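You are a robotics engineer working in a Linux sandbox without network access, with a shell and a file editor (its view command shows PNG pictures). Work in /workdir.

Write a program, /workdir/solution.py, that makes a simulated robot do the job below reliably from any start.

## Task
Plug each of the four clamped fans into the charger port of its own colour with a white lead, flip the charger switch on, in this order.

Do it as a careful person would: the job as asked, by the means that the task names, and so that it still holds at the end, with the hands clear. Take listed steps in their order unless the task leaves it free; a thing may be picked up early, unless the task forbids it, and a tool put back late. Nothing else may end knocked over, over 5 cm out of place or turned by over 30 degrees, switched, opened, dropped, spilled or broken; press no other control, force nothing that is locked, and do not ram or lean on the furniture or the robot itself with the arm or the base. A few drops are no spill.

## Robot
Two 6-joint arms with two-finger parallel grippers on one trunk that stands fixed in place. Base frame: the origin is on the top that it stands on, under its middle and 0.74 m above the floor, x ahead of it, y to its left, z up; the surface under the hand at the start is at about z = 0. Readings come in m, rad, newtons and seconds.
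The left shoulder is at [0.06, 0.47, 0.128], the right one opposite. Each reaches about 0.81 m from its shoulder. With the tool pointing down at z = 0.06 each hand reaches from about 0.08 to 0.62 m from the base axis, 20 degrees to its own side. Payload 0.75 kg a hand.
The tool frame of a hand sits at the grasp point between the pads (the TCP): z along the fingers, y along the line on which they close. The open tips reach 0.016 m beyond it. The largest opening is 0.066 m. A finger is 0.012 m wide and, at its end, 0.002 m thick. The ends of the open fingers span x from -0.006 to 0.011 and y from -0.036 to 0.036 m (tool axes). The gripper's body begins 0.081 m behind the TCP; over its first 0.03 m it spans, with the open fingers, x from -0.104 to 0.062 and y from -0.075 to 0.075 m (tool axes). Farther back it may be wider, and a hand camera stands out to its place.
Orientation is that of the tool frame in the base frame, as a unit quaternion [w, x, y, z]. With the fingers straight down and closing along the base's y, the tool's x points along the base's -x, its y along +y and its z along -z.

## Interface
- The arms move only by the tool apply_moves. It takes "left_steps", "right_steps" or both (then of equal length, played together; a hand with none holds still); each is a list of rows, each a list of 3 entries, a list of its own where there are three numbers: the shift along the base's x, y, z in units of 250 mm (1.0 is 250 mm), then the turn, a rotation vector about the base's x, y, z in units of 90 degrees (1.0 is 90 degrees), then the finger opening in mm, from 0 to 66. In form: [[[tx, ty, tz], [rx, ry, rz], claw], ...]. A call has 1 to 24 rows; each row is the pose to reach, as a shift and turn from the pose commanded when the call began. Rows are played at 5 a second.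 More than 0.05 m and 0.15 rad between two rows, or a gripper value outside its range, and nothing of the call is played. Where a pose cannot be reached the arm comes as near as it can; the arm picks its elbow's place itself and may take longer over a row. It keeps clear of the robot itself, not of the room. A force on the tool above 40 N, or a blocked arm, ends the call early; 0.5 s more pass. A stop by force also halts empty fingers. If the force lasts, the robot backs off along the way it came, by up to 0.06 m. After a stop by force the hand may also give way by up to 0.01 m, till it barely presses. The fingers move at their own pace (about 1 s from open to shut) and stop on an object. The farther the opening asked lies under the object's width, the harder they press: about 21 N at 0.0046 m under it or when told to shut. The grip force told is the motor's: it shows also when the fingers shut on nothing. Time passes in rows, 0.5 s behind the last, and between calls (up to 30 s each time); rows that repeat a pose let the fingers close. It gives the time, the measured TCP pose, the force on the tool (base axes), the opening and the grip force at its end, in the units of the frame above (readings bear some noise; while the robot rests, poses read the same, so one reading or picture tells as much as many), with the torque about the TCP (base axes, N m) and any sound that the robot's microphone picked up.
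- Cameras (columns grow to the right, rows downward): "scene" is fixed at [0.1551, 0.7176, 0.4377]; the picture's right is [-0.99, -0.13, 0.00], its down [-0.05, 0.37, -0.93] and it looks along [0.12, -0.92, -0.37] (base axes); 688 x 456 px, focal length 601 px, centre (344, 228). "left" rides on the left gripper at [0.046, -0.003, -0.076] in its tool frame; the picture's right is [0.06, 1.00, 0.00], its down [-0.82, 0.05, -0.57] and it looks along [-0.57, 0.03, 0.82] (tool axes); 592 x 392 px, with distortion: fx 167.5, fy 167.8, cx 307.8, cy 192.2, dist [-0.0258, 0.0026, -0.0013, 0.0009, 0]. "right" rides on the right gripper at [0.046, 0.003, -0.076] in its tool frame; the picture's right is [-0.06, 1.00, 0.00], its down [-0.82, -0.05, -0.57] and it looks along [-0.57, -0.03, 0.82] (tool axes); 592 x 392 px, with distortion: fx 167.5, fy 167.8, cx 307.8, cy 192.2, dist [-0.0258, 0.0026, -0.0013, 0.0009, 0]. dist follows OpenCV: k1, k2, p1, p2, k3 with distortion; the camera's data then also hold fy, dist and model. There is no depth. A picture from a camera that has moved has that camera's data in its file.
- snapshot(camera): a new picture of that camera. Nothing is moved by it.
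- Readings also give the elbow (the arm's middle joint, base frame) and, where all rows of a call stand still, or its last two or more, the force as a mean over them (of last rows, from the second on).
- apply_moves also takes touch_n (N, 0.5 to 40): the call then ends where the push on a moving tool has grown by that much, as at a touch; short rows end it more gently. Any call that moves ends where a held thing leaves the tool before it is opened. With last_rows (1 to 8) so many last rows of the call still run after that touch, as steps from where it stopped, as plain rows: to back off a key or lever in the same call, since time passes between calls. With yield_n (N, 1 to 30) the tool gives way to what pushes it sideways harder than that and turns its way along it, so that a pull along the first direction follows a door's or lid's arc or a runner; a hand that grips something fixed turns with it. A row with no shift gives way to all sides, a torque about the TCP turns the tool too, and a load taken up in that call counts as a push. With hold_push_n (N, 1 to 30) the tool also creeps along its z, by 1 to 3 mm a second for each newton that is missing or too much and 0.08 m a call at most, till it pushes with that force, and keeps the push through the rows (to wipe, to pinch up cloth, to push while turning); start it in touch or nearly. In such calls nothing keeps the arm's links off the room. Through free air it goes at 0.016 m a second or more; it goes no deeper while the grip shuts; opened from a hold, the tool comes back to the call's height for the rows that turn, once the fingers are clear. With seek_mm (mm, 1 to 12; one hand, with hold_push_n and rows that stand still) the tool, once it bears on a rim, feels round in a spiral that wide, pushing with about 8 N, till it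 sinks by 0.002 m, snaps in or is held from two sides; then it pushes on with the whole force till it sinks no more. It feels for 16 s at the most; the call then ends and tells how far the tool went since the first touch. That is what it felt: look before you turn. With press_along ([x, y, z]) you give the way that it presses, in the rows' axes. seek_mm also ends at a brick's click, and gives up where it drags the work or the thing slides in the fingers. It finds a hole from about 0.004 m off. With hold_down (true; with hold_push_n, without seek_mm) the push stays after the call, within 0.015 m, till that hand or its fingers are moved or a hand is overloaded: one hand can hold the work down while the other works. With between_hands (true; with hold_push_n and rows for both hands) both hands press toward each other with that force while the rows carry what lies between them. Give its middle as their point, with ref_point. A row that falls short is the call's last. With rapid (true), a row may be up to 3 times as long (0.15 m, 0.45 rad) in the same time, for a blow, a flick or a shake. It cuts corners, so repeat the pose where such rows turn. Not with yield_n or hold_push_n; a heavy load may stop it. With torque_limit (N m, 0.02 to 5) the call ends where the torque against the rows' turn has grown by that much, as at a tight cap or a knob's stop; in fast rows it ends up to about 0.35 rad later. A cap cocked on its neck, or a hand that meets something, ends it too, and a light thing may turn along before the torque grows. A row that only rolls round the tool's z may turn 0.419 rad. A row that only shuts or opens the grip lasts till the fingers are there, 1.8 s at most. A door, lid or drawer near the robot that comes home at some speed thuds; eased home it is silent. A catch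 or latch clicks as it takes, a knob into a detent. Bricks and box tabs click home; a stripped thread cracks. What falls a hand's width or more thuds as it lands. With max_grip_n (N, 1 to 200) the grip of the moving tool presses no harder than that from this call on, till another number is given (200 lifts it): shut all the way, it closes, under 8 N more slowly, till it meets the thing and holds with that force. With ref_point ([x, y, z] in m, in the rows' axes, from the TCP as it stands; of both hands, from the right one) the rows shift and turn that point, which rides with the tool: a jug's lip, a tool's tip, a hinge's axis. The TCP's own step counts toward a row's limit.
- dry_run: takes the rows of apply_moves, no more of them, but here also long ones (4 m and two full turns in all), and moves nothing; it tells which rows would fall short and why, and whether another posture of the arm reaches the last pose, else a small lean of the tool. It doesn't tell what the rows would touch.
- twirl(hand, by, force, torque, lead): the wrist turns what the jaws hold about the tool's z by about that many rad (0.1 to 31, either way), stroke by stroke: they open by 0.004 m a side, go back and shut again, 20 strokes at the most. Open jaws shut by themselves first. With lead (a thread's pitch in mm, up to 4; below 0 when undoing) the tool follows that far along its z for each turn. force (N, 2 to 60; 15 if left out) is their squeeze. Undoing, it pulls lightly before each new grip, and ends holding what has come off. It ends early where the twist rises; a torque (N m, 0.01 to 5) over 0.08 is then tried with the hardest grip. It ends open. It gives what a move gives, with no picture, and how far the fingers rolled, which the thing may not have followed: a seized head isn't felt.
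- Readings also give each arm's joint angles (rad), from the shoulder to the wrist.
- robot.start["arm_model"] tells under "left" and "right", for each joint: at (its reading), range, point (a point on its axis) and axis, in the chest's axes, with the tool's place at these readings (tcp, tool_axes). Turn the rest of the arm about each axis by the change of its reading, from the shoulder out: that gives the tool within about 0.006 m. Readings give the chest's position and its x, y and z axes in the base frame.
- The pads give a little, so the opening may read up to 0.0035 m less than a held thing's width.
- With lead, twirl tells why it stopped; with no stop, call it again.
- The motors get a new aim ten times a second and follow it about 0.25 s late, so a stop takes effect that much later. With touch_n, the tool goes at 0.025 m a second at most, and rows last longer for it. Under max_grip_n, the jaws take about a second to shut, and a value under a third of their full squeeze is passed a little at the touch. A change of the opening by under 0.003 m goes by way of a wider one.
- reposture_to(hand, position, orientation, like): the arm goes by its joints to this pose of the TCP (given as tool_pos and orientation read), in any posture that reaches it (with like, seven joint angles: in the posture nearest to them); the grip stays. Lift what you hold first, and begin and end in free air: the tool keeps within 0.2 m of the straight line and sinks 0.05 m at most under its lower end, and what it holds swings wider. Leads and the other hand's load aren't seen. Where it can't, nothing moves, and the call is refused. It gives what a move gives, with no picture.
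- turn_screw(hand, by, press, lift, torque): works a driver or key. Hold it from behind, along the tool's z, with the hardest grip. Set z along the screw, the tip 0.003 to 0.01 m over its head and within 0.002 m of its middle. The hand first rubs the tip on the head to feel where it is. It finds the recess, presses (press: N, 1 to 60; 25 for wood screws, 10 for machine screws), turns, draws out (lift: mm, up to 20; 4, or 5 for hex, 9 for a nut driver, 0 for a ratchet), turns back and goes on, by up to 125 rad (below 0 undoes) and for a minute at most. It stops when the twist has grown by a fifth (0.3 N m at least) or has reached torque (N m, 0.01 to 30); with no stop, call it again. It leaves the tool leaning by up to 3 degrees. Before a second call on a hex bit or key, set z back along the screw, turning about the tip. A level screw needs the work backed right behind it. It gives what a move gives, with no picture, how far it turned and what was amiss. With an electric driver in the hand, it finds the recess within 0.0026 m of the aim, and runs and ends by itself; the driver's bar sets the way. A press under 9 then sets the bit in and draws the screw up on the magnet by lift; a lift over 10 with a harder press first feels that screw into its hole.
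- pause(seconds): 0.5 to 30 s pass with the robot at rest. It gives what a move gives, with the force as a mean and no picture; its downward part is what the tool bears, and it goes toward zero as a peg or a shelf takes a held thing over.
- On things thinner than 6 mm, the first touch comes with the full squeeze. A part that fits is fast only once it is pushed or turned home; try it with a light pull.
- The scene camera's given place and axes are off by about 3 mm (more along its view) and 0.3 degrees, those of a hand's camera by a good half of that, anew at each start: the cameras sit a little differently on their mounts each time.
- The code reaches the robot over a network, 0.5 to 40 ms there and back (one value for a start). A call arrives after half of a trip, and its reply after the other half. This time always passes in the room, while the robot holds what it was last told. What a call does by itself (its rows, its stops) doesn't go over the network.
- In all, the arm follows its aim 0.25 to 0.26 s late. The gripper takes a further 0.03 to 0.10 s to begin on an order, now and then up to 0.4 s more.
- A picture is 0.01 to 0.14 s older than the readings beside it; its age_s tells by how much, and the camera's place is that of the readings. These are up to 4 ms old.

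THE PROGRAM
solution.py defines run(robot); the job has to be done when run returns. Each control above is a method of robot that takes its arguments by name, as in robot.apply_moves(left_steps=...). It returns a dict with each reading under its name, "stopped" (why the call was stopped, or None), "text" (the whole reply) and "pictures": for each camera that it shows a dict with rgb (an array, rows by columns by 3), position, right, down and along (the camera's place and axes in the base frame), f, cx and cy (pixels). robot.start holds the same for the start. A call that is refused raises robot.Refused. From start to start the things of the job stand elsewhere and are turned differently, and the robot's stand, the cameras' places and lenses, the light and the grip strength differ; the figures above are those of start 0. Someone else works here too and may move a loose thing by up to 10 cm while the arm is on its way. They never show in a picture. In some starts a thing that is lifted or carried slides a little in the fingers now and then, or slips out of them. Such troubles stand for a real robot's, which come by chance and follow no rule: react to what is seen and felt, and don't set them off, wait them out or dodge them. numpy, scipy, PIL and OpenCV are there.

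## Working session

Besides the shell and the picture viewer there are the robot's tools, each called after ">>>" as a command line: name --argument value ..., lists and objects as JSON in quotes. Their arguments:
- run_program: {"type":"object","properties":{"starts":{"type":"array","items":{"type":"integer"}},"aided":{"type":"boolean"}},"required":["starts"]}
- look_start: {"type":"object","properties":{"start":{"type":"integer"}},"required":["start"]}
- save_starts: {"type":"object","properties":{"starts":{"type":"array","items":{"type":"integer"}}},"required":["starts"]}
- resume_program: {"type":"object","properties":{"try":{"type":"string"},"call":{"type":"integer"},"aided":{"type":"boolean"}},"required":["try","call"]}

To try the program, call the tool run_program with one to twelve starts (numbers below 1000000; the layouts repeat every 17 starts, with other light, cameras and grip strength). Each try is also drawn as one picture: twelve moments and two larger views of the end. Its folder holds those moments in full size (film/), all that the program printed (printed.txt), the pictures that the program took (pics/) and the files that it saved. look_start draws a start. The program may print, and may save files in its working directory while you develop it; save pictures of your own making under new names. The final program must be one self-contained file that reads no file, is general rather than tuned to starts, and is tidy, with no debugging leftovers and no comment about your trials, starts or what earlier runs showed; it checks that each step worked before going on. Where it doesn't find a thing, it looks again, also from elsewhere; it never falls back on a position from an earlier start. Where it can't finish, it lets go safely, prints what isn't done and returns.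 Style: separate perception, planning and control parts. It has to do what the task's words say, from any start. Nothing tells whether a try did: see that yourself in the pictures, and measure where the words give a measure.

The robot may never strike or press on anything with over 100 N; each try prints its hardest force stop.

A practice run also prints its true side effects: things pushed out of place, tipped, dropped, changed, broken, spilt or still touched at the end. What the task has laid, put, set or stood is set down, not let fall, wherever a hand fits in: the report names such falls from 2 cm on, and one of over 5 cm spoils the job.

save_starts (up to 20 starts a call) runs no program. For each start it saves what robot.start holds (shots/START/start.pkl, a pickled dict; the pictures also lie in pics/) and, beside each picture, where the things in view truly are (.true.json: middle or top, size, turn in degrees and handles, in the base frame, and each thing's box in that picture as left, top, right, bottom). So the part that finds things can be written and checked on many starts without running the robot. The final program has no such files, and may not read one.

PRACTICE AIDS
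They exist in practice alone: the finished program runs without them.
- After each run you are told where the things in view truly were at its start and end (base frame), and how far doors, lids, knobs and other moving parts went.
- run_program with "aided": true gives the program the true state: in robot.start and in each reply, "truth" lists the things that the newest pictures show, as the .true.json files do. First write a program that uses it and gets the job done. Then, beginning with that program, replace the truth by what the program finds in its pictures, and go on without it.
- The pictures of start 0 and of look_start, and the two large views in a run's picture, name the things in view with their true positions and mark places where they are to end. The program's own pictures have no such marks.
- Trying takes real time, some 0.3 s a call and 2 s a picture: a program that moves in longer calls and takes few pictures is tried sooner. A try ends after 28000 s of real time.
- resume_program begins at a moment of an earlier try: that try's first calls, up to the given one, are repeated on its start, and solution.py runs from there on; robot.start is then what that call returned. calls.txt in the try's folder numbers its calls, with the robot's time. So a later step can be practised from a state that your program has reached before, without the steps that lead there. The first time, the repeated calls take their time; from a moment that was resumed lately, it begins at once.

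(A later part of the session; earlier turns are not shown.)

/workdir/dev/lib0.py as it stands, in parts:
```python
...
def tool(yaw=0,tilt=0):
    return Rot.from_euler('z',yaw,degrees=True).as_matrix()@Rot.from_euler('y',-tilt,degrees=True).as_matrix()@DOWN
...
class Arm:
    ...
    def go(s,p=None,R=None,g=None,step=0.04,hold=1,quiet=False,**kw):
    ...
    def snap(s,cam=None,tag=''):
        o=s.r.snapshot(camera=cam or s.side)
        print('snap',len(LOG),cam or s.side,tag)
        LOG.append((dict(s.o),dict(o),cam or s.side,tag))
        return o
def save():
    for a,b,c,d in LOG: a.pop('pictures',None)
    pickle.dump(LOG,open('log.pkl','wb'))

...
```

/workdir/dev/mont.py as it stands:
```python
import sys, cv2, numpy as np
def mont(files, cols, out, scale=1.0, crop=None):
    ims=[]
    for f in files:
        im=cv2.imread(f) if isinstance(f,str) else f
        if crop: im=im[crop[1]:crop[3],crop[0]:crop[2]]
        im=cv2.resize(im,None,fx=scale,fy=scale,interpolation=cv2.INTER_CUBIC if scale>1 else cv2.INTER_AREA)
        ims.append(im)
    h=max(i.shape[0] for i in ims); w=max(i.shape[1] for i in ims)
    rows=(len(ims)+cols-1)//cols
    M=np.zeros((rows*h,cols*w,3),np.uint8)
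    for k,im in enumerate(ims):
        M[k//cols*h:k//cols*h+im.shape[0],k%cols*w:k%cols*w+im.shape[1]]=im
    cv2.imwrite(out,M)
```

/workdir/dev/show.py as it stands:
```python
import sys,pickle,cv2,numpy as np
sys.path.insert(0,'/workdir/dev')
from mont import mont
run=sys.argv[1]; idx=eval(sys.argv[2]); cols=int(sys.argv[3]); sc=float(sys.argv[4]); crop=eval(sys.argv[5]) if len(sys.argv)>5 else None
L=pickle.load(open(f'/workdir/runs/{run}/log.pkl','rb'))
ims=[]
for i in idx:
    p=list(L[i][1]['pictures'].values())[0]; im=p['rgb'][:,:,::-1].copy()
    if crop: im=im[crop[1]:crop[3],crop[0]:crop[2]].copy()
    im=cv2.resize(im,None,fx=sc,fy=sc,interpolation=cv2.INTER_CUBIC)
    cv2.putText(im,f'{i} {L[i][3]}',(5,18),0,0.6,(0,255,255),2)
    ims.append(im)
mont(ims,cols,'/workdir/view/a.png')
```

View /workdir/view/a.png

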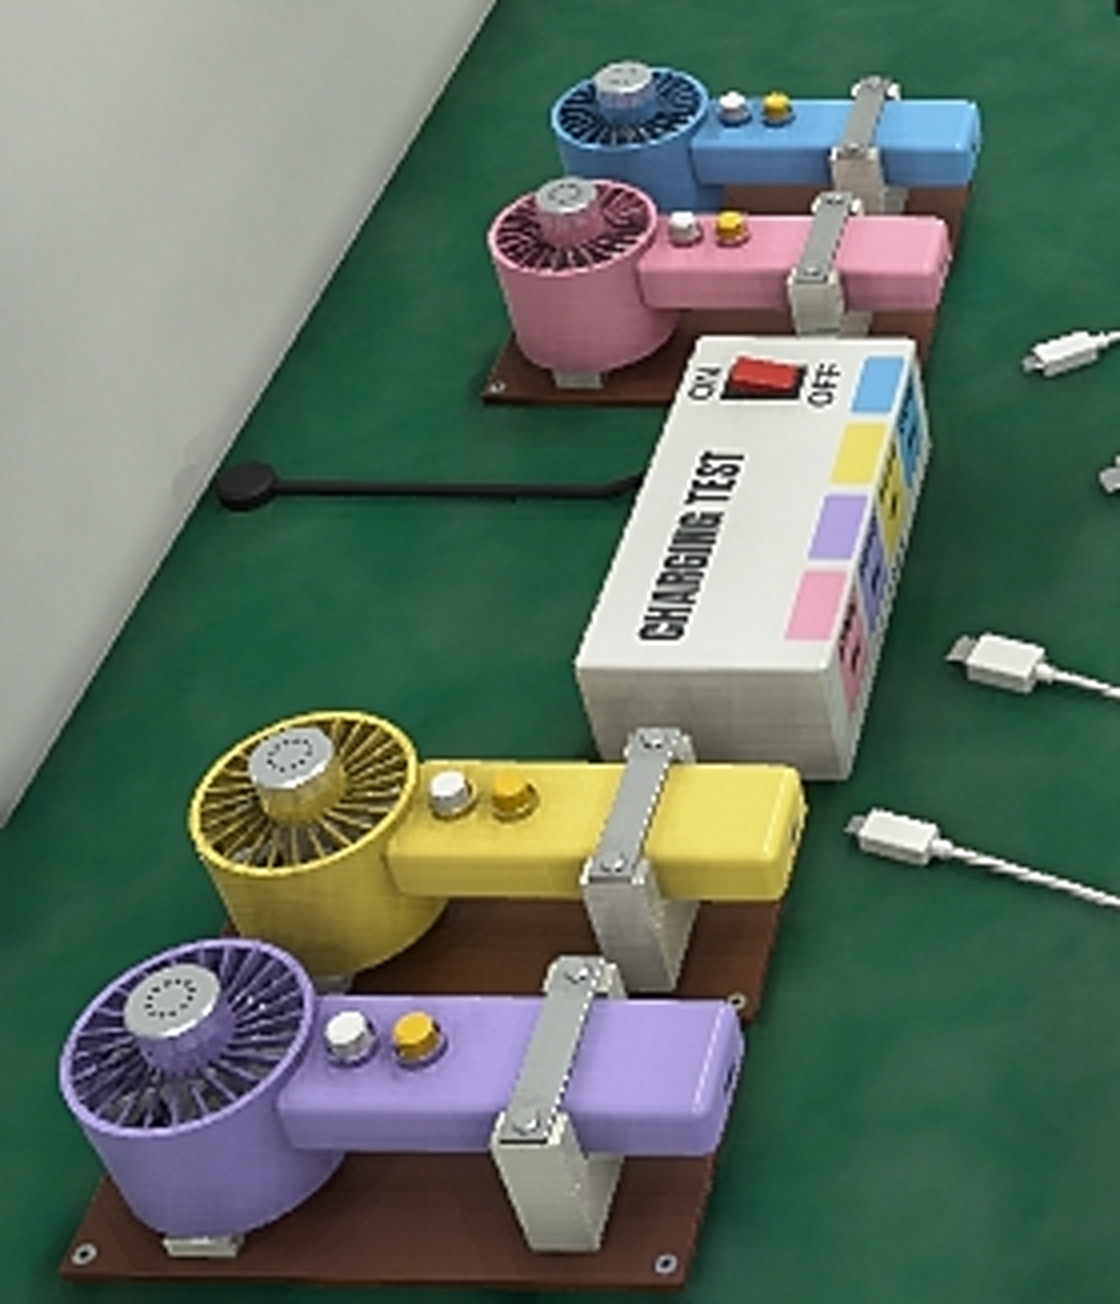

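```bash
cd /workdir; cat > dev/tri.py <<'E'
import pickle,numpy as np
np.set_printoptions(suppress=True,precision=4)
C={s:pickle.load(open(f'shots/{s}/start.pkl','rb'))['pictures']['scene'] for s in (2,3,10)}
O={2:(270,180),10:(280,100),3:(0,130)}
P={
'pink':{10:(523,466),2:(469,340),3:(851,660)},
'purple':{10:(612,503),2:(554,361),3:(870,578)},
'yellow':{10:(704,541),2:(644,383),3:(890,500)},
'blue':{10:(800,580),2:(739,405),3:(908,425)},
'fpurple':{10:(155,281),2:(119,219),3:(732,1078)},
'fyellow':{10:(329,353),2:(284,259),3:(796,828)},
'fpink':{10:(1045,647),2:(978,424),3:(944,258)},
'fblue':{10:(1303,753),2:(1238,487),3:(974,140)},
'FBL':{10:(457,494),2:(409,392),3:(850,778)},
'FBR':{10:(866,670),2:(806,497),3:(931,440)},
'FTR':{10:(880,555),2:(812,360),3:(914,339)},
'FTL':{10:(465,382),2:(410,266),3:(829,668)},
'BTL':{10:(578,291),2:(514,213),3:(576,665)},
'BTR':{10:(980,440),2:(910,295),3:(699,338)},
'purpleplateFL':{10:(105,321),2:(74,288),3:(685,1282)},
'purpleplateFR':{10:(248,378),2:(210,318)},
'yellowplateFL':{10:(268,391),2:(227,322),3:(755,1017)},
'yellowplateFR':{10:(430,456),2:(380,362)},
'pinkplateFL':{10:(934,675),2:(879,499)},
'pinkplateFR':{10:(1140,762),2:(1090,548)},
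'pinkplateBL':{3:(483,397),},
'hubpurple':{10:(357,72),2:(318,78),3:(172,998)},
'hubpink':{10:(1218,370),2:(1130,228),3:(567,194)},
'btn_y_purple':{10:(273,155),2:(237,130),3:(417,1030)},
'btn_w_purple':{10:(300,135),2:(262,120),3:(348,1028)},
'screwL_purple':{10:(121,316),2:(90,284),3:(665,1264)},
'strapscrewL_purple':{10:(176,187),2:(138,155),3:(527,1122)},
'strapscrewR_purple':{10:(276,224),2:(232,173),3:(580,972)},
'blockBL_purple':{3:(600,1248),2:(124,262)},
'stripPinkFL':{10:(497,393),3:(829,641),2:(440,272)},
'stripPinkBL':{10:(512,379),3:(786,638),2:(456,262)},
'stripBlueFR':{10:(861,540),3:(905,357),2:(790,350)},
'labelPinkBL':{10:(485,480),2:(433,370)},
'labelPinkTL':{10:(489,402),2:(434,285)},
'labelPinkTR':{10:(562,432),2:(505,297)},
'labelBlueBR':{10:(840,631),2:(780,453)},
}
for n,obs in P.items():
    A=np.zeros((3,3));b=np.zeros(3);rays=[]
    for s,(u,v) in obs.items():
        c=C[s];u=O[s][0]+(u+.5)/4-.5;v=O[s][1]+(v+.5)/4-.5
        d=c['along']+c['right']*(u+.5-c['cx'])/c['f']+c['down']*(v+.5-c['cy'])/c['f'];d/=np.linalg.norm(d)
        M=np.eye(3)-np.outer(d,d);A+=M;b+=M@c['position'];rays.append((M,c['position']))
    if len(obs)<2: continue
    x=np.linalg.solve(A,b);print(n,x,[round(1000*np.linalg.norm(M@(x-o)),1) for M,o in rays])
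E
python3 dev/tri.py
```

```text
pink [ 0.4531 -0.0171  0.0296] [np.float64(4.6), np.float64(5.6), np.float64(1.1)]
purple [ 0.4528 -0.0594  0.0304] [np.float64(4.8), np.float64(4.8), np.float64(0.5)]
yellow [ 0.4519 -0.102   0.0318] [np.float64(5.1), np.float64(4.4), np.float64(0.9)]
blue [ 0.4509 -0.1448  0.0337] [np.float64(5.6), np.float64(3.9), np.float64(2.0)]
fpurple [0.4525 0.1752 0.0457] [np.float64(4.2), np.float64(6.4), np.float64(2.3)]
fyellow [0.4513 0.0791 0.0472] [np.float64(5.0), np.float64(5.7), np.float64(0.9)]
fpink [ 0.4499 -0.2413  0.0498] [np.float64(4.9), np.float64(4.1), np.float64(0.9)]
fblue [ 0.4503 -0.3356  0.0497] [np.float64(4.6), np.float64(3.7), np.float64(1.1)]
FBL [ 0.4528  0.0133 -0.0007] [np.float64(4.2), np.float64(5.9), np.float64(1.8)]
FBR [ 0.4514 -0.1757  0.0017] [np.float64(3.6), np.float64(3.8), np.float64(0.4)]
FTR [ 0.4515 -0.1732  0.0586] [np.float64(4.5), np.float64(4.6), np.float64(0.3)]
FTL [0.4525 0.0133 0.0576] [np.float64(3.6), np.float64(5.5), np.float64(2.2)]
BTL [0.5416 0.0132 0.0566] [np.float64(3.3), np.float64(4.2), np.float64(1.1)]
BTR [ 0.5418 -0.1743  0.058 ] [np.float64(4.6), np.float64(5.4), np.float64(0.9)]
purpleplateFL [ 0.4657  0.2162 -0.0003] [np.float64(4.2), np.float64(6.5), np.float64(2.3)]
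purpleplateFR [0.4579 0.1261 0.0087] [np.float64(5.3), np.float64(5.3)]
yellowplateFL [0.464  0.1214 0.0025] [np.float64(4.6), np.float64(6.7), np.float64(2.2)]
yellowplateFR [0.4552 0.0289 0.0106] [np.float64(4.3), np.float64(4.3)]
pinkplateFL [ 0.4584 -0.2015  0.0064] [np.float64(4.4), np.float64(4.4)]
pinkplateFR [ 0.4545 -0.2846  0.0106] [np.float64(4.7), np.float64(4.7)]
hubpurple [0.6122 0.1752 0.0795] [np.float64(5.5), np.float64(5.4), np.float64(0.4)]
hubpink [ 0.6094 -0.2412  0.0824] [np.float64(4.8), np.float64(4.3), np.float64(0.8)]
btn_y_purple [0.543  0.1752 0.0672] [np.float64(5.0), np.float64(6.4), np.float64(1.6)]
btn_w_purple [0.5639 0.1751 0.0677] [np.float64(4.6), np.float64(6.1), np.float64(1.6)]
screwL_purple [0.4723 0.2115 0.001 ] [np.float64(4.6), np.float64(6.3), np.float64(1.8)]
strapscrewL_purple [0.5029 0.2025 0.0601] [np.float64(4.0), np.float64(4.5), np.float64(0.7)]
strapscrewR_purple [0.5037 0.1471 0.06  ] [np.float64(3.5), np.float64(5.8), np.float64(2.4)]
blockBL_purple [0.4949 0.2068 0.0061] [np.float64(5.2), np.float64(5.2)]
stripPinkFL [ 0.455  -0.0006  0.0569] [np.float64(3.6), np.float64(1.9), np.float64(5.3)]
stripPinkBL [ 0.4691 -0.0001  0.0571] [np.float64(4.8), np.float64(0.5), np.float64(5.0)]
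stripBlueFR [ 0.4542 -0.1629  0.0587] [np.float64(3.4), np.float64(1.6), np.float64(4.8)]
labelPinkBL [ 0.4487 -0.0026  0.0163] [np.float64(4.5), np.float64(4.5)]
labelPinkTL [0.453  0.0006 0.0529] [np.float64(4.6), np.float64(4.6)]
labelPinkTR [ 0.4487 -0.0368  0.0567] [np.float64(4.9), np.float64(4.9)]
labelBlueBR [ 0.4423 -0.1668  0.0224] [np.float64(4.2), np.float64(4.2)]
```

```bash
cd /workdir; python3 -c "
import sys; sys.path.insert(0,'dev')
from mont import mont
mont([f'shots/{i}/pics/000_{c}.png' for i in range(1,13) for c in ('right','left')],4,'view/a.png',1.0,crop=(70,0,540,280))
"
```

```text
(no output)
```

View /workdir/view/a.png

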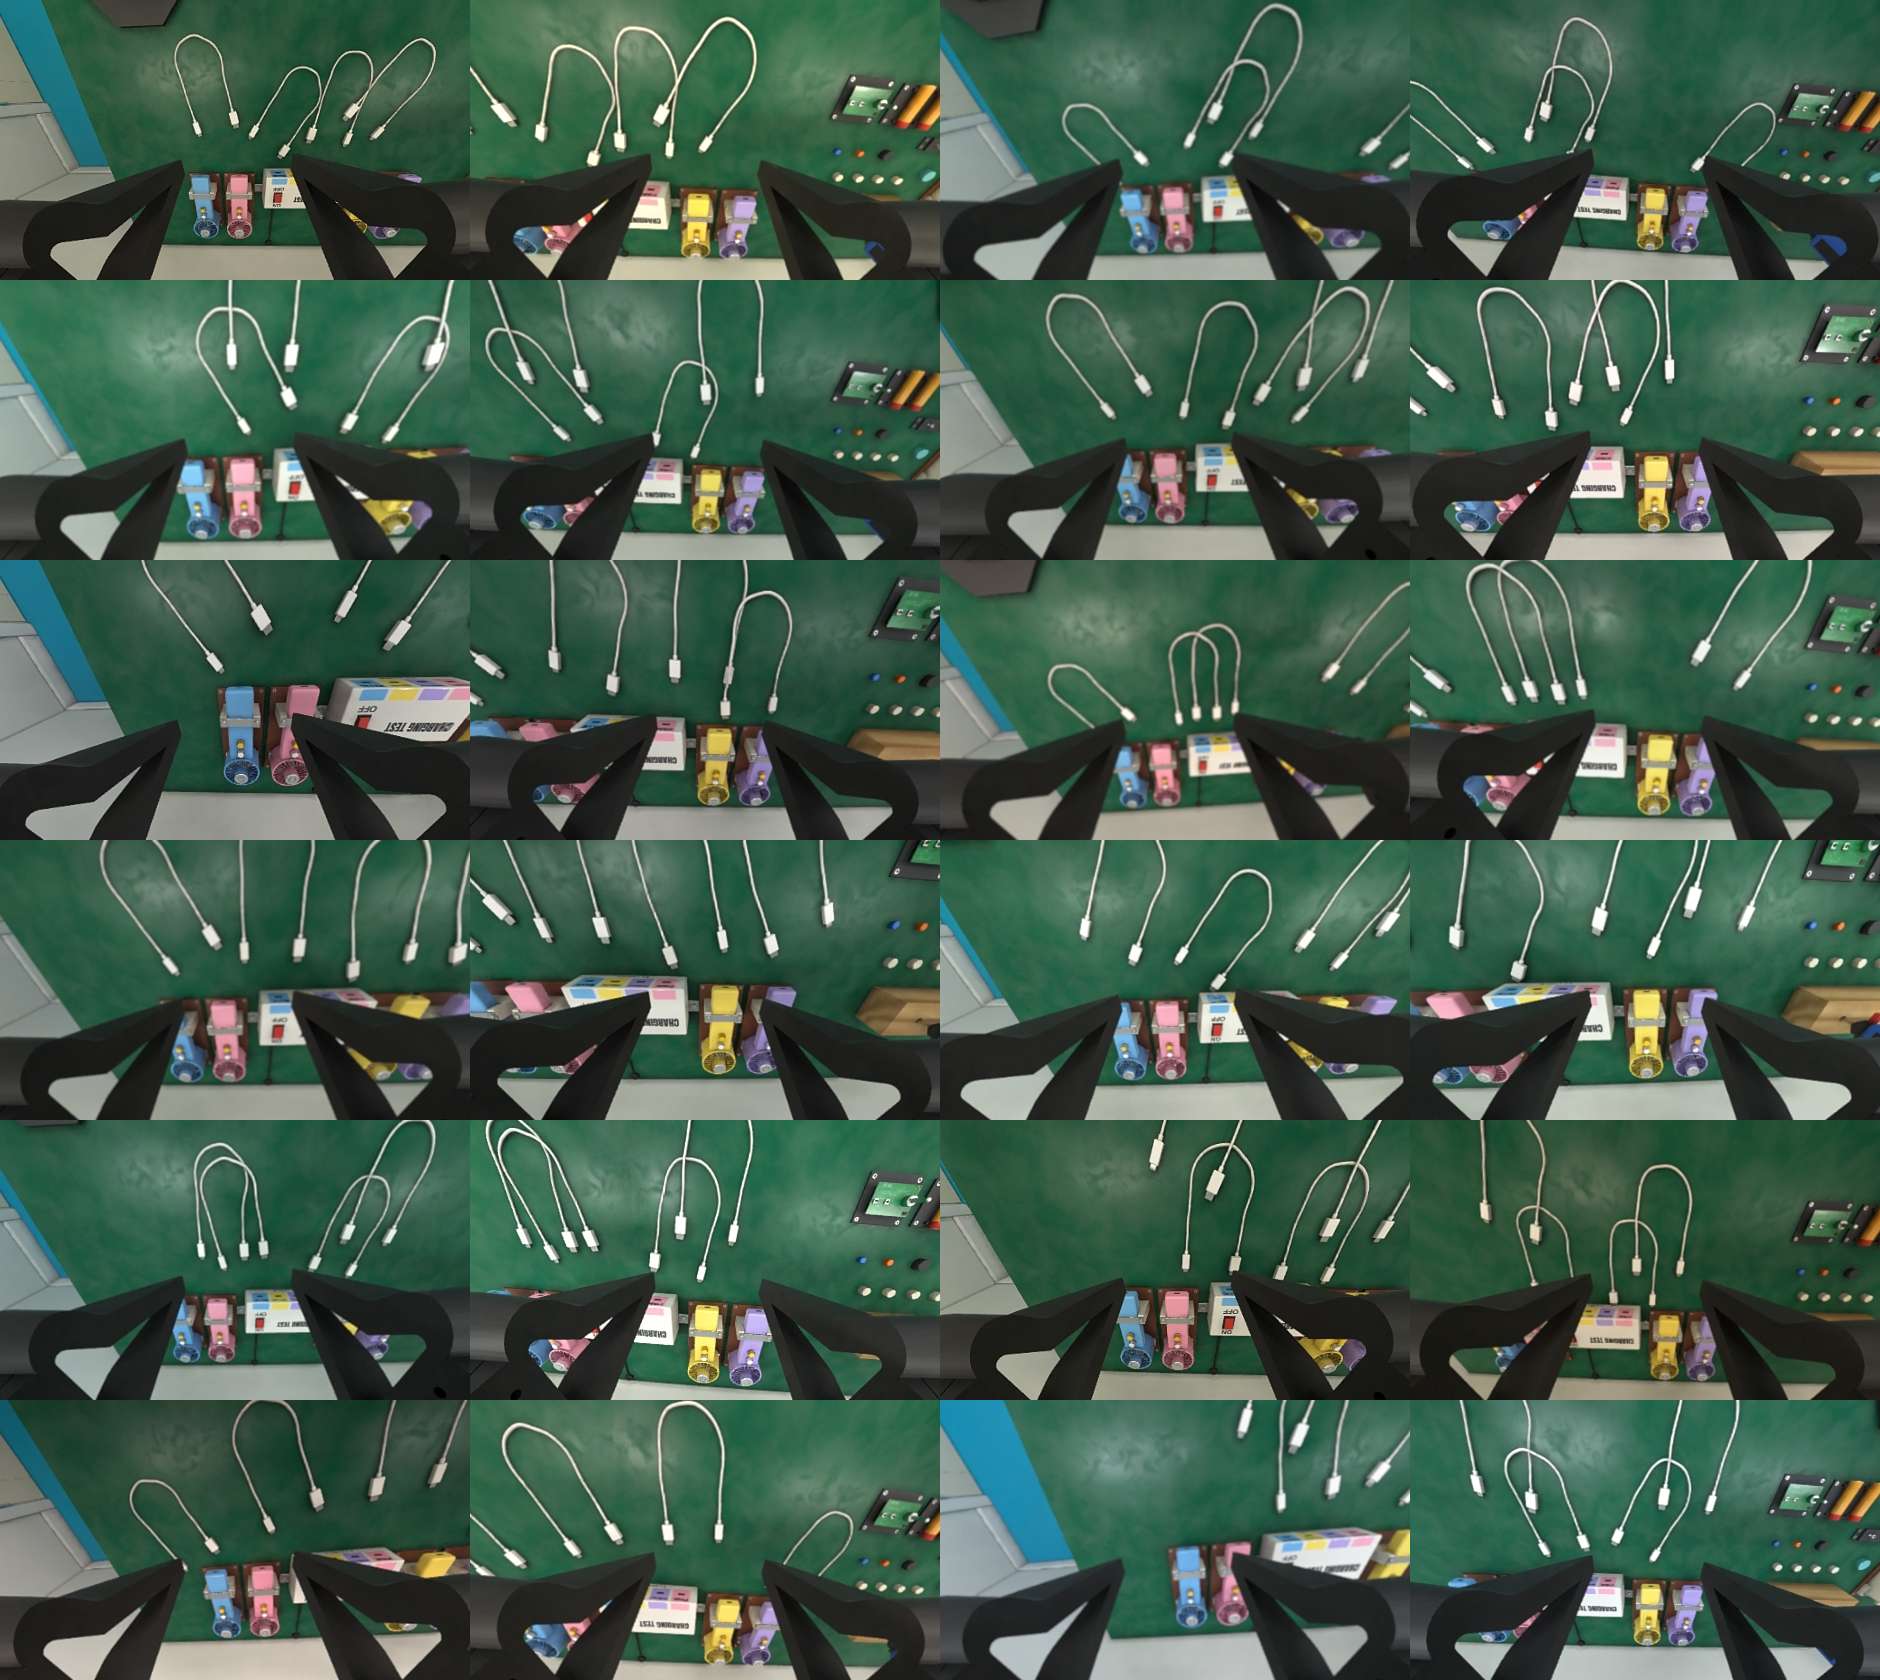

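```bash
cd /workdir; cat > solution.py <<'E'
import sys; sys.path.insert(0,'/workdir/dev')
from lib0 import *
def run(robot):
    L=Arm(robot,'left'); R=Arm(robot,'right')
    sw=[t for t in robot.start['truth'] if 'switch' in t['name']][0]['centre']
    X=sw[0]-0.051; Y=sw[1]+0.063
    st=dict(robot.start); pickle.dump(st,open('start.pkl','wb'))
    def reach(A,p,Rm):
        w=np.array(p)-0.2*Rm[:,2]-np.array([0.06,0.47 if A.side=='left' else -0.47,0.128])
        return np.linalg.norm(w)<0.59
    def look(A,p,yaw,tilt,g=66,tag=''):
        if not reach(A,p,tool(yaw,tilt)): return
        A.go(p,tool(yaw,tilt),g=g,quiet=True,hold=1 if g==A.g else 4); A.snap(tag=tag)
    L.go([0.25,0.35,0.22],tool())
    for p,yaw,tilt in [([X-0.05,Y-0.1,0.2],0,0),([X,Y-0.2,0.2],0,-10),([X-0.1,Y-0.05,0.17],0,20),([X-0.07,Y-0.0,0.12],0,25),([X-0.05,Y-0.05,0.09],20,25),([X-0.05,Y-0.16,0.09],-20,30),([X-0.05,Y-0.25,0.1],0,30),([X-0.07,Y-0.3,0.1],35,25),([X-0.07,Y-0.2,0.06],0,35),([X-0.07,Y-0.06,0.05],0,35),([X-0.07,Y+0.02,0.05],0,35),([X-0.1,Y-0.1,0.04],-30,25)]:
        look(R,p,yaw,tilt)
    for dy,z in [(0.063,0.045),(0.021,0.045),(-0.063,0.045),(-0.16,0.06),(-0.255,0.06)]:
        look(R,[X-0.045,Y+dy,z],0,25,g=15)
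    R.go([0.25,-0.35,0.22],tool(),g=66)
    for p,yaw,tilt in [([X-0.05,Y+0.25,0.17],0,0),([X-0.1,Y+0.2,0.17],0,20),([X-0.07,Y+0.15,0.12],0,25),([X-0.05,Y+0.15,0.09],-20,25),([X-0.05,Y+0.22,0.09],20,30),([X-0.05,Y+0.25,0.1],0,30),([X-0.07,Y+0.3,0.1],-35,25),([X-0.07,Y+0.2,0.06],0,35),([X-0.07,Y+0.08,0.05],0,35),([X-0.1,Y+0.12,0.04],-30,25)]:
        look(L,p,yaw,tilt)
    for dy,z in [(0.16,0.06),(0.255,0.06)]:
        look(L,[X-0.045,Y+dy,z],0,25,g=13)
    L.go([0.3,0.3,0.22],tool(),g=66)
    L.snap('scene')
    save()
E
```

```text
(no output)
```

>>> run_program --starts '[0,1,7,12,13]' --aided true

```text
start 0: the program ran to its end; ended at 54 s after 62 calls; force stops 0; side effects: none; picture: runs/005_start0/film.png
truly, at the start (base frame, m): charging lead middle [0.244, 0.113, 0.002]; wide plug middle [0.351, 0.098, 0.005], turned -74.0 degrees; narrow plug middle [0.325, 0.184, 0.005], turned -74.0 degrees; charging lead middle [0.21, -0.088, 0.002]; wide plug middle [0.304, -0.143, 0.005], turned -96.0 degrees; narrow plug middle [0.312, -0.053, 0.005], turned -96.0 degrees; charging lead middle [0.313, -0.236, 0.002]; wide plug middle [0.384, -0.154, 0.005], turned -65.0 degrees; narrow plug middle [0.421, -0.236, 0.005], turned -65.0 degrees; charging lead middle [0.243, -0.387, 0.002]; wide plug middle [0.317, -0.307, 0.005], turned -67.0 degrees; narrow plug middle [0.35, -0.391, 0.005], turned -67.0 degrees; charger switch middle [0.503, -0.143, 0.064], turned to -0.0 degrees (shut 0.0, open 24.0); control board middle [0.263, 0.345, 0.032], turned -90.0 degrees; blue key middle [0.353, 0.35, 0.006], turned -90.0 degrees
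truly, at the end (base frame, m): charging lead middle [0.244, 0.113, 0.002]; wide plug middle [0.351, 0.098, 0.005], turned -74.0 degrees; narrow plug middle [0.325, 0.184, 0.005], turned -74.0 degrees; charging lead middle [0.21, -0.088, 0.002]; wide plug middle [0.304, -0.143, 0.005], turned -96.0 degrees; narrow plug middle [0.312, -0.053, 0.005], turned -96.0 degrees; charging lead middle [0.313, -0.236, 0.002]; wide plug middle [0.384, -0.154, 0.005], turned -65.0 degrees; narrow plug middle [0.421, -0.236, 0.005], turned -65.0 degrees; charging lead middle [0.243, -0.387, 0.002]; wide plug middle [0.317, -0.307, 0.005], turned -67.0 degrees; narrow plug middle [0.35, -0.391, 0.005], turned -67.0 degrees; charger switch middle [0.503, -0.143, 0.064], turned to -0.0 degrees (shut 0.0, open 24.0); electric cross screwdriver middle [0.492, 0.443, 0.159], turned -90.0 degrees; corner cap middle [0.41, 0.385, 0.006], turned -90.0 degrees; way bar (green end pushed in: it drives in; red: o middle [0.487, 0.443, 0.108], slid to 0.005 (shut -0.005, open 0.005)
truly, parts that move: charger switch turns from 0 (shut) to 24 (open) degrees: -0 at the start, -0 to -0 on the way, -0 at the end; electric cross screwdriver shaft turns from 0 (shut) to 360 (open) degrees: 0 at the start, 0 to 0 on the way, 0 at the end; way bar (green end pushed in: it drives in; red: o slides from -5 (shut) to 5 (open) mm: 5 at the start, 5 to 5 on the way, 5 at the end
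left cmd [0.25 0.35 0.22] err [ 1.3 -0.4  7.3] [-0.46  0.34  0.  ] F [5.3, -3.0, 1.5] None w 0.0662 0.0 2.6 []
snap 0 right 
snap 1 right 
snap 2 right 
snap 3 right 
snap 4 right 
snap 5 right 
snap 6 right 
snap 7 right 
snap 8 right 
snap 9 right 
snap 10 right 
snap 11 right 
snap 12 right 
snap 13 right 
snap 14 right 
snap 15 right 
snap 16 right 
right cmd [ 0.25 -0.35  0.22] err [-1.8 -3.  -4. ] [-0.23  0.92 -0.11] F [0.1, 0.5, -5.6] None w 0.0657 0.0 31.5 []
snap 17 left 
snap 18 left 
snap 19 left 
snap 20 left 
snap 21 left 
snap 22 left 
snap 23 left 
snap 24 left 
snap 25 left 
snap 26 left 
snap 27 left 
snap 28 left 
left cmd [0.3  0.3  0.22] err [ 0.7  0.2 -0.5] [-0.11  1.15  0.11] F [1.6, -1.2, -4.3] None w 0.0658 0.1 53.5 []
snap 29 scene

start 1: the program ran to its end; ended at 54 s after 62 calls; force stops 0; side effects: none; picture: runs/005_start1/film.png
truly, at the start (base frame, m): charging lead middle [0.249, 0.049, 0.003]; wide plug middle [0.311, -0.04, 0.006], turned -121.0 degrees; narrow plug middle [0.357, 0.038, 0.005], turned -121.0 degrees; charging lead middle [0.268, -0.061, 0.002]; wide plug middle [0.361, -0.118, 0.005], turned -99.0 degrees; narrow plug middle [0.371, -0.029, 0.005], turned -97.0 degrees; charging lead middle [0.292, -0.167, 0.002]; wide plug middle [0.4, -0.178, 0.005], turned -120.0 degrees; narrow plug middle [0.353, -0.255, 0.005], turned -121.0 degrees; charging lead middle [0.239, -0.368, 0.002]; wide plug middle [0.325, -0.301, 0.005], turned -77.0 degrees; narrow plug middle [0.344, -0.389, 0.005], turned -77.0 degrees; charger switch middle [0.503, -0.193, 0.064], turned to -0.0 degrees (shut 0.0, open 24.0); control board middle [0.263, 0.295, 0.032], turned -90.0 degrees; blue key middle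 [0.353, 0.3, 0.006], turned -90.0 degrees; orange key middle [0.353, 0.35, 0.006], turned -90.0 degrees
truly, at the end (base frame, m): charging lead middle [0.249, 0.049, 0.003]; wide plug middle [0.311, -0.04, 0.005], turned -121.0 degrees; narrow plug middle [0.357, 0.038, 0.005], turned -121.0 degrees; charging lead middle [0.268, -0.061, 0.002]; wide plug middle [0.361, -0.118, 0.005], turned -99.0 degrees; narrow plug middle [0.371, -0.029, 0.005], turned -97.0 degrees; charging lead middle [0.292, -0.167, 0.002]; wide plug middle [0.4, -0.178, 0.005], turned -120.0 degrees; narrow plug middle [0.353, -0.255, 0.005], turned -121.0 degrees; charging lead middle [0.239, -0.368, 0.002]; wide plug middle [0.325, -0.301, 0.005], turned -77.0 degrees; narrow plug middle [0.344, -0.389, 0.005], turned -77.0 degrees; charger switch middle [0.503, -0.193, 0.064], turned to -0.0 degrees (shut 0.0, open 24.0); electric cross screwdriver middle [0.492, 0.393, 0.159], turned -90.0 degrees; way bar (green end pushed in: it drives in; red: o middle [0.487, 0.393, 0.108], slid to 0.005 (shut -0.005, open 0.005); corner cap middle [0.41, 0.335, 0.006], turned -90.0 degrees
truly, parts that move: charger switch turns from 0 (shut) to 24 (open) degrees: -0 at the start, -0 to -0 on the way, -0 at the end; way bar (green end pushed in: it drives in; red: o slides from -5 (shut) to 5 (open) mm: 5 at the start, 5 to 5 on the way, 5 at the end; electric cross screwdriver shaft turns from 0 (shut) to 360 (open) degrees: 0 at the start, 0 to 0 on the way, 0 at the end
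left cmd [0.25 0.35 0.22] err [ 1.5 -0.8  7.5] [-0.57  0.    0.23] F [5.2, -3.3, 2.1] None w 0.0662 0.2 2.6 []
snap 0 right 
snap 1 right 
snap 2 right 
snap 3 right 
snap 4 right 
snap 5 right 
snap 6 right 
snap 7 right 
snap 8 right 
snap 9 right 
snap 10 right 
snap 11 right 
snap 12 right 
snap 13 right 
snap 14 right 
snap 15 right 
snap 16 right 
right cmd [ 0.25 -0.35  0.22] err [-1.2 -3.1 -5.3] [-0.57  0.69  0.  ] F [-0.8, 0.1, -5.1] None w 0.0657 0.1 31.1 []
snap 17 left 
snap 18 left 
snap 19 left 
snap 20 left 
snap 21 left 
snap 22 left 
snap 23 left 
snap 24 left 
snap 25 left 
snap 26 left 
snap 27 left 
snap 28 left 
left cmd [0.3  0.3  0.22] err [ 0.2  0.9 -1.6] [0.11 1.15 0.11] F [0.2, -1.0, -3.2] None w 0.0657 0.1 53.6 []
snap 29 scene

start 7: the program ran to its end; ended at 52 s after 62 calls; force stops 0; side effects: none; picture: runs/005_start7/film.png
truly, at the start (base frame, m): charging lead middle [0.232, 0.195, 0.002]; wide plug middle [0.34, 0.206, 0.005], turned -60.0 degrees; narrow plug middle [0.294, 0.283, 0.005], turned -60.0 degrees; charging lead middle [0.255, 0.054, 0.002]; wide plug middle [0.363, 0.039, 0.005], turned -73.0 degrees; narrow plug middle [0.336, 0.125, 0.005], turned -73.0 degrees; charging lead middle [0.227, -0.109, 0.002]; wide plug middle [0.325, -0.062, 0.005], turned -89.0 degrees; narrow plug middle [0.326, -0.152, 0.005], turned -89.0 degrees; charging lead middle [0.236, -0.29, 0.002]; wide plug middle [0.302, -0.204, 0.005], turned -61.0 degrees; narrow plug middle [0.344, -0.283, 0.005], turned -61.0 degrees; charger switch middle [0.453, -0.093, 0.064], turned to -0.0 degrees (shut 0.0, open 24.0); blue key middle [0.303, 0.4, 0.006], turned -90.0 degrees; control board middle [0.213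, 0.395, 0.032], turned -90.0 degrees; corner cap middle [0.36, 0.435, 0.006], turned -90.0 degrees
truly, at the end (base frame, m): charging lead middle [0.232, 0.195, 0.002]; wide plug middle [0.34, 0.206, 0.005], turned -60.0 degrees; narrow plug middle [0.294, 0.283, 0.005], turned -60.0 degrees; charging lead middle [0.255, 0.051, 0.002]; wide plug middle [0.363, 0.03, 0.005], turned -74.0 degrees; narrow plug middle [0.336, 0.125, 0.005], turned -73.0 degrees; charging lead middle [0.227, -0.109, 0.002]; wide plug middle [0.325, -0.062, 0.005], turned -89.0 degrees; narrow plug middle [0.326, -0.152, 0.005], turned -89.0 degrees; charging lead middle [0.236, -0.29, 0.002]; wide plug middle [0.302, -0.204, 0.005], turned -61.0 degrees; narrow plug middle [0.344, -0.283, 0.005], turned -61.0 degrees; charger switch middle [0.453, -0.093, 0.064], turned to -0.0 degrees (shut 0.0, open 24.0); blue key middle [0.303, 0.4, 0.006], turned -90.0 degrees; control board middle [0.213, 0.395, 0.032], turned -90.0 degrees; electric cross screwdriver middle [0.442, 0.493, 0.159], turned -90.0 degrees
truly, parts that move: charger switch turns from 0 (shut) to 24 (open) degrees: -0 at the start, -0 to -0 on the way, -0 at the end
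left cmd [0.25 0.35 0.22] err [ 2.7 -2.1  8.2] [-0.34  0.23  0.  ] F [4.3, -4.5, 3.6] None w 0.0661 0.0 2.3 []
snap 0 right 
snap 1 right 
snap 2 right 
snap 3 right 
snap 4 right 
snap 5 right 
snap 6 right 
snap 7 right 
snap 8 right 
snap 9 right 
snap 10 right 
snap 11 right 
snap 12 right 
snap 13 right 
snap 14 right 
snap 15 right 
snap 16 right 
right cmd [ 0.25 -0.35  0.22] err [ 0.   1.3 -4.1] [-0.46  0.8   0.  ] F [0.5, 1.0, -5.1] None w 0.066 0.1 30.4 []
snap 17 left 
snap 18 left 
snap 19 left 
snap 20 left 
snap 21 left 
snap 22 left 
snap 23 left 
snap 24 left 
snap 25 left 
snap 26 left 
snap 27 left 
snap 28 left 
left cmd [0.3  0.3  0.22] err [-0.4 -2.  -2.7] [0.34 1.03 0.  ] F [0.5, -0.5, -5.3] None w 0.066 0.0 52.0 []
snap 29 scene

start 12: the program ran to its end; ended at 53 s after 62 calls; force stops 0; side effects: none; picture: runs/005_start12/film.png
truly, at the start (base frame, m): charging lead middle [0.183, 0.146, 0.003]; wide plug middle [0.279, 0.094, 0.006], turned -94.0 degrees; narrow plug middle [0.284, 0.184, 0.005], turned -94.0 degrees; charging lead middle [0.286, 0.09, 0.002]; wide plug middle [0.355, 0.006, 0.005], turned -116.0 degrees; narrow plug middle [0.394, 0.087, 0.005], turned -116.0 degrees; charging lead middle [0.282, -0.131, 0.003]; wide plug middle [0.369, -0.066, 0.005], turned -77.0 degrees; narrow plug middle [0.388, -0.154, 0.005], turned -77.0 degrees; charging lead middle [0.188, -0.166, 0.002]; wide plug middle [0.295, -0.149, 0.005], turned -105.0 degrees; narrow plug middle [0.271, -0.235, 0.005], turned -105.0 degrees; charger switch middle [0.503, -0.143, 0.064], turned to -0.0 degrees (shut 0.0, open 24.0); control board middle [0.263, 0.345, 0.032], turned -90.0 degrees; blue key middle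 [0.353, 0.35, 0.006], turned -90.0 degrees; orange key middle [0.353, 0.4, 0.006], turned -90.0 degrees
truly, at the end (base frame, m): charging lead middle [0.183, 0.146, 0.003]; wide plug middle [0.279, 0.094, 0.006], turned -94.0 degrees; narrow plug middle [0.284, 0.184, 0.005], turned -94.0 degrees; charging lead middle [0.286, 0.09, 0.002]; wide plug middle [0.355, 0.006, 0.005], turned -116.0 degrees; narrow plug middle [0.394, 0.087, 0.005], turned -116.0 degrees; charging lead middle [0.282, -0.131, 0.003]; wide plug middle [0.369, -0.066, 0.005], turned -77.0 degrees; narrow plug middle [0.388, -0.154, 0.005], turned -77.0 degrees; charging lead middle [0.188, -0.166, 0.002]; wide plug middle [0.295, -0.149, 0.005], turned -105.0 degrees; narrow plug middle [0.271, -0.235, 0.005], turned -105.0 degrees; charger switch middle [0.503, -0.143, 0.064], turned to -0.0 degrees (shut 0.0, open 24.0); control board middle [0.263, 0.345, 0.032], turned -90.0 degrees; blue key middle [0.353, 0.35, 0.006], turned -90.0 degrees; orange key middle [0.353, 0.4, 0.006], turned -90.0 degrees
truly, parts that move: charger switch turns from 0 (shut) to 24 (open) degrees: -0 at the start, -0 to -0 on the way, -0 at the end
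left cmd [0.25 0.35 0.22] err [-2.3  1.5  8.7] [-0.23  0.23  0.  ] F [4.1, -3.4, 3.7] None w 0.0663 0.0 2.4 []
snap 0 right 
snap 1 right 
snap 2 right 
snap 3 right 
snap 4 right 
snap 5 right 
snap 6 right 
snap 7 right 
snap 8 right 
snap 9 right 
snap 10 right 
snap 11 right 
snap 12 right 
snap 13 right 
snap 14 right 
snap 15 right 
snap 16 right 
right cmd [ 0.25 -0.35  0.22] err [-1.5 -2.1 -2.5] [-0.69  0.34  0.11] F [1.7, -0.4, -5.9] None w 0.066 0.1 30.7 []
snap 17 left 
snap 18 left 
snap 19 left 
snap 20 left 
snap 21 left 
snap 22 left 
snap 23 left 
snap 24 left 
snap 25 left 
snap 26 left 
snap 27 left 
snap 28 left 
left cmd [0.3  0.3  0.22] err [-1.3 -1.  -0.9] [0.34 0.8  0.  ] F [-1.0, -1.1, -6.0] None w 0.0658 0.0 52.6 []
snap 29 scene

start 13: the program ran to its end; ended at 51 s after 60 calls; force stops 0; side effects: none; picture: runs/005_start13/film.png
truly, at the start (base frame, m): charging lead middle [0.219, 0.068, 0.002]; wide plug middle [0.323, 0.035, 0.005], turned -83.0 degrees; narrow plug middle [0.311, 0.125, 0.005], turned -83.0 degrees; charging lead middle [0.308, -0.096, 0.002]; wide plug middle [0.398, -0.156, 0.005], turned -99.0 degrees; narrow plug middle [0.412, -0.067, 0.005], turned -99.0 degrees; charging lead middle [0.29, -0.221, 0.002]; wide plug middle [0.398, -0.208, 0.005], turned -108.0 degrees; narrow plug middle [0.37, -0.293, 0.005], turned -108.0 degrees; charging lead middle [0.264, -0.476, 0.002]; wide plug middle [0.348, -0.407, 0.005], turned -75.0 degrees; narrow plug middle [0.37, -0.494, 0.005], turned -75.0 degrees; charger switch middle [0.503, -0.243, 0.064], turned to -0.0 degrees (shut 0.0, open 24.0); cross screwdriver middle [0.493, 0.426, 0.101], turned -90.0 degrees; electric cross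 screwdriver middle [0.492, 0.343, 0.159], turned -90.0 degrees; corner cap middle [0.41, 0.435, 0.006], turned -90.0 degrees
truly, at the end (base frame, m): charging lead middle [0.219, 0.068, 0.002]; wide plug middle [0.323, 0.035, 0.005], turned -83.0 degrees; narrow plug middle [0.311, 0.125, 0.005], turned -83.0 degrees; charging lead middle [0.308, -0.096, 0.002]; wide plug middle [0.398, -0.156, 0.005], turned -99.0 degrees; narrow plug middle [0.412, -0.067, 0.005], turned -99.0 degrees; charging lead middle [0.29, -0.221, 0.002]; wide plug middle [0.398, -0.208, 0.005], turned -108.0 degrees; narrow plug middle [0.37, -0.293, 0.005], turned -108.0 degrees; charging lead middle [0.264, -0.476, 0.002]; wide plug middle [0.348, -0.407, 0.005], turned -75.0 degrees; narrow plug middle [0.37, -0.494, 0.005], turned -75.0 degrees; charger switch middle [0.503, -0.243, 0.064], turned to -0.0 degrees (shut 0.0, open 24.0); electric cross screwdriver middle [0.492, 0.343, 0.159], turned -90.0 degrees; control board middle [0.263, 0.245, 0.032], turned -90.0 degrees; way bar (green end pushed in: it drives in; red: o middle [0.487, 0.343, 0.108], slid to 0.005 (shut -0.005, open 0.005)
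truly, parts that move: charger switch turns from 0 (shut) to 24 (open) degrees: -0 at the start, -0 to -0 on the way, -0 at the end; way bar (green end pushed in: it drives in; red: o slides from -5 (shut) to 5 (open) mm: 5 at the start, 5 to 5 on the way, 5 at the end; electric cross screwdriver shaft turns from 0 (shut) to 360 (open) degrees: 0 at the start, 0 to 0 on the way, 0 at the end
left cmd [0.25 0.35 0.22] err [ 2.4  1.  -0.2] [ 0.34  0.11 -0.11] F [5.7, -2.4, 3.8] None w 0.066 0.0 1.9 []
snap 0 right 
snap 1 right 
snap 2 right 
snap 3 right 
snap 4 right 
snap 5 right 
snap 6 right 
snap 7 right 
snap 8 right 
snap 9 right 
snap 10 right 
snap 11 right 
snap 12 right 
snap 13 right 
snap 14 right 
snap 15 right 
snap 16 right 
right cmd [ 0.25 -0.35  0.22] err [-1.1  0.4 -7.3] [-0.8   0.69  0.  ] F [1.0, 0.4, -4.4] None w 0.0659 0.0 30.3 []
snap 17 left 
snap 18 left 
snap 19 left 
snap 20 left 
snap 21 left 
snap 22 left 
snap 23 left 
snap 24 left 
snap 25 left 
snap 26 left 
snap 27 left 
left cmd [0.3  0.3  0.22] err [ 1.4 -2.8 -2. ] [0.92 0.34 0.23] F [3.6, -4.4, 0.5] None w 0.0659 0.1 51.4 []
snap 28 scene
```

```bash
cd /workdir
cat > dev/col.py <<'E'
import sys; sys.path.insert(0,'/workdir/dev')
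from lib0 import *
import cv2
from mont import mont
ims=[]
for s in (0,1,7,12,13):
    L=pickle.load(open(f'runs/005_start{s}/log.pkl','rb'))
    for i in (4,13,15,28 if s!=13 else 27):
        p=list(L[i][1]['pictures'].values())[0]
        ims.append(p['rgb'][60:260,80:550,::-1].copy())
mont(ims,4,'view/a.png',1.0)
E
python3 dev/col.py
```

```text
(no output)
```

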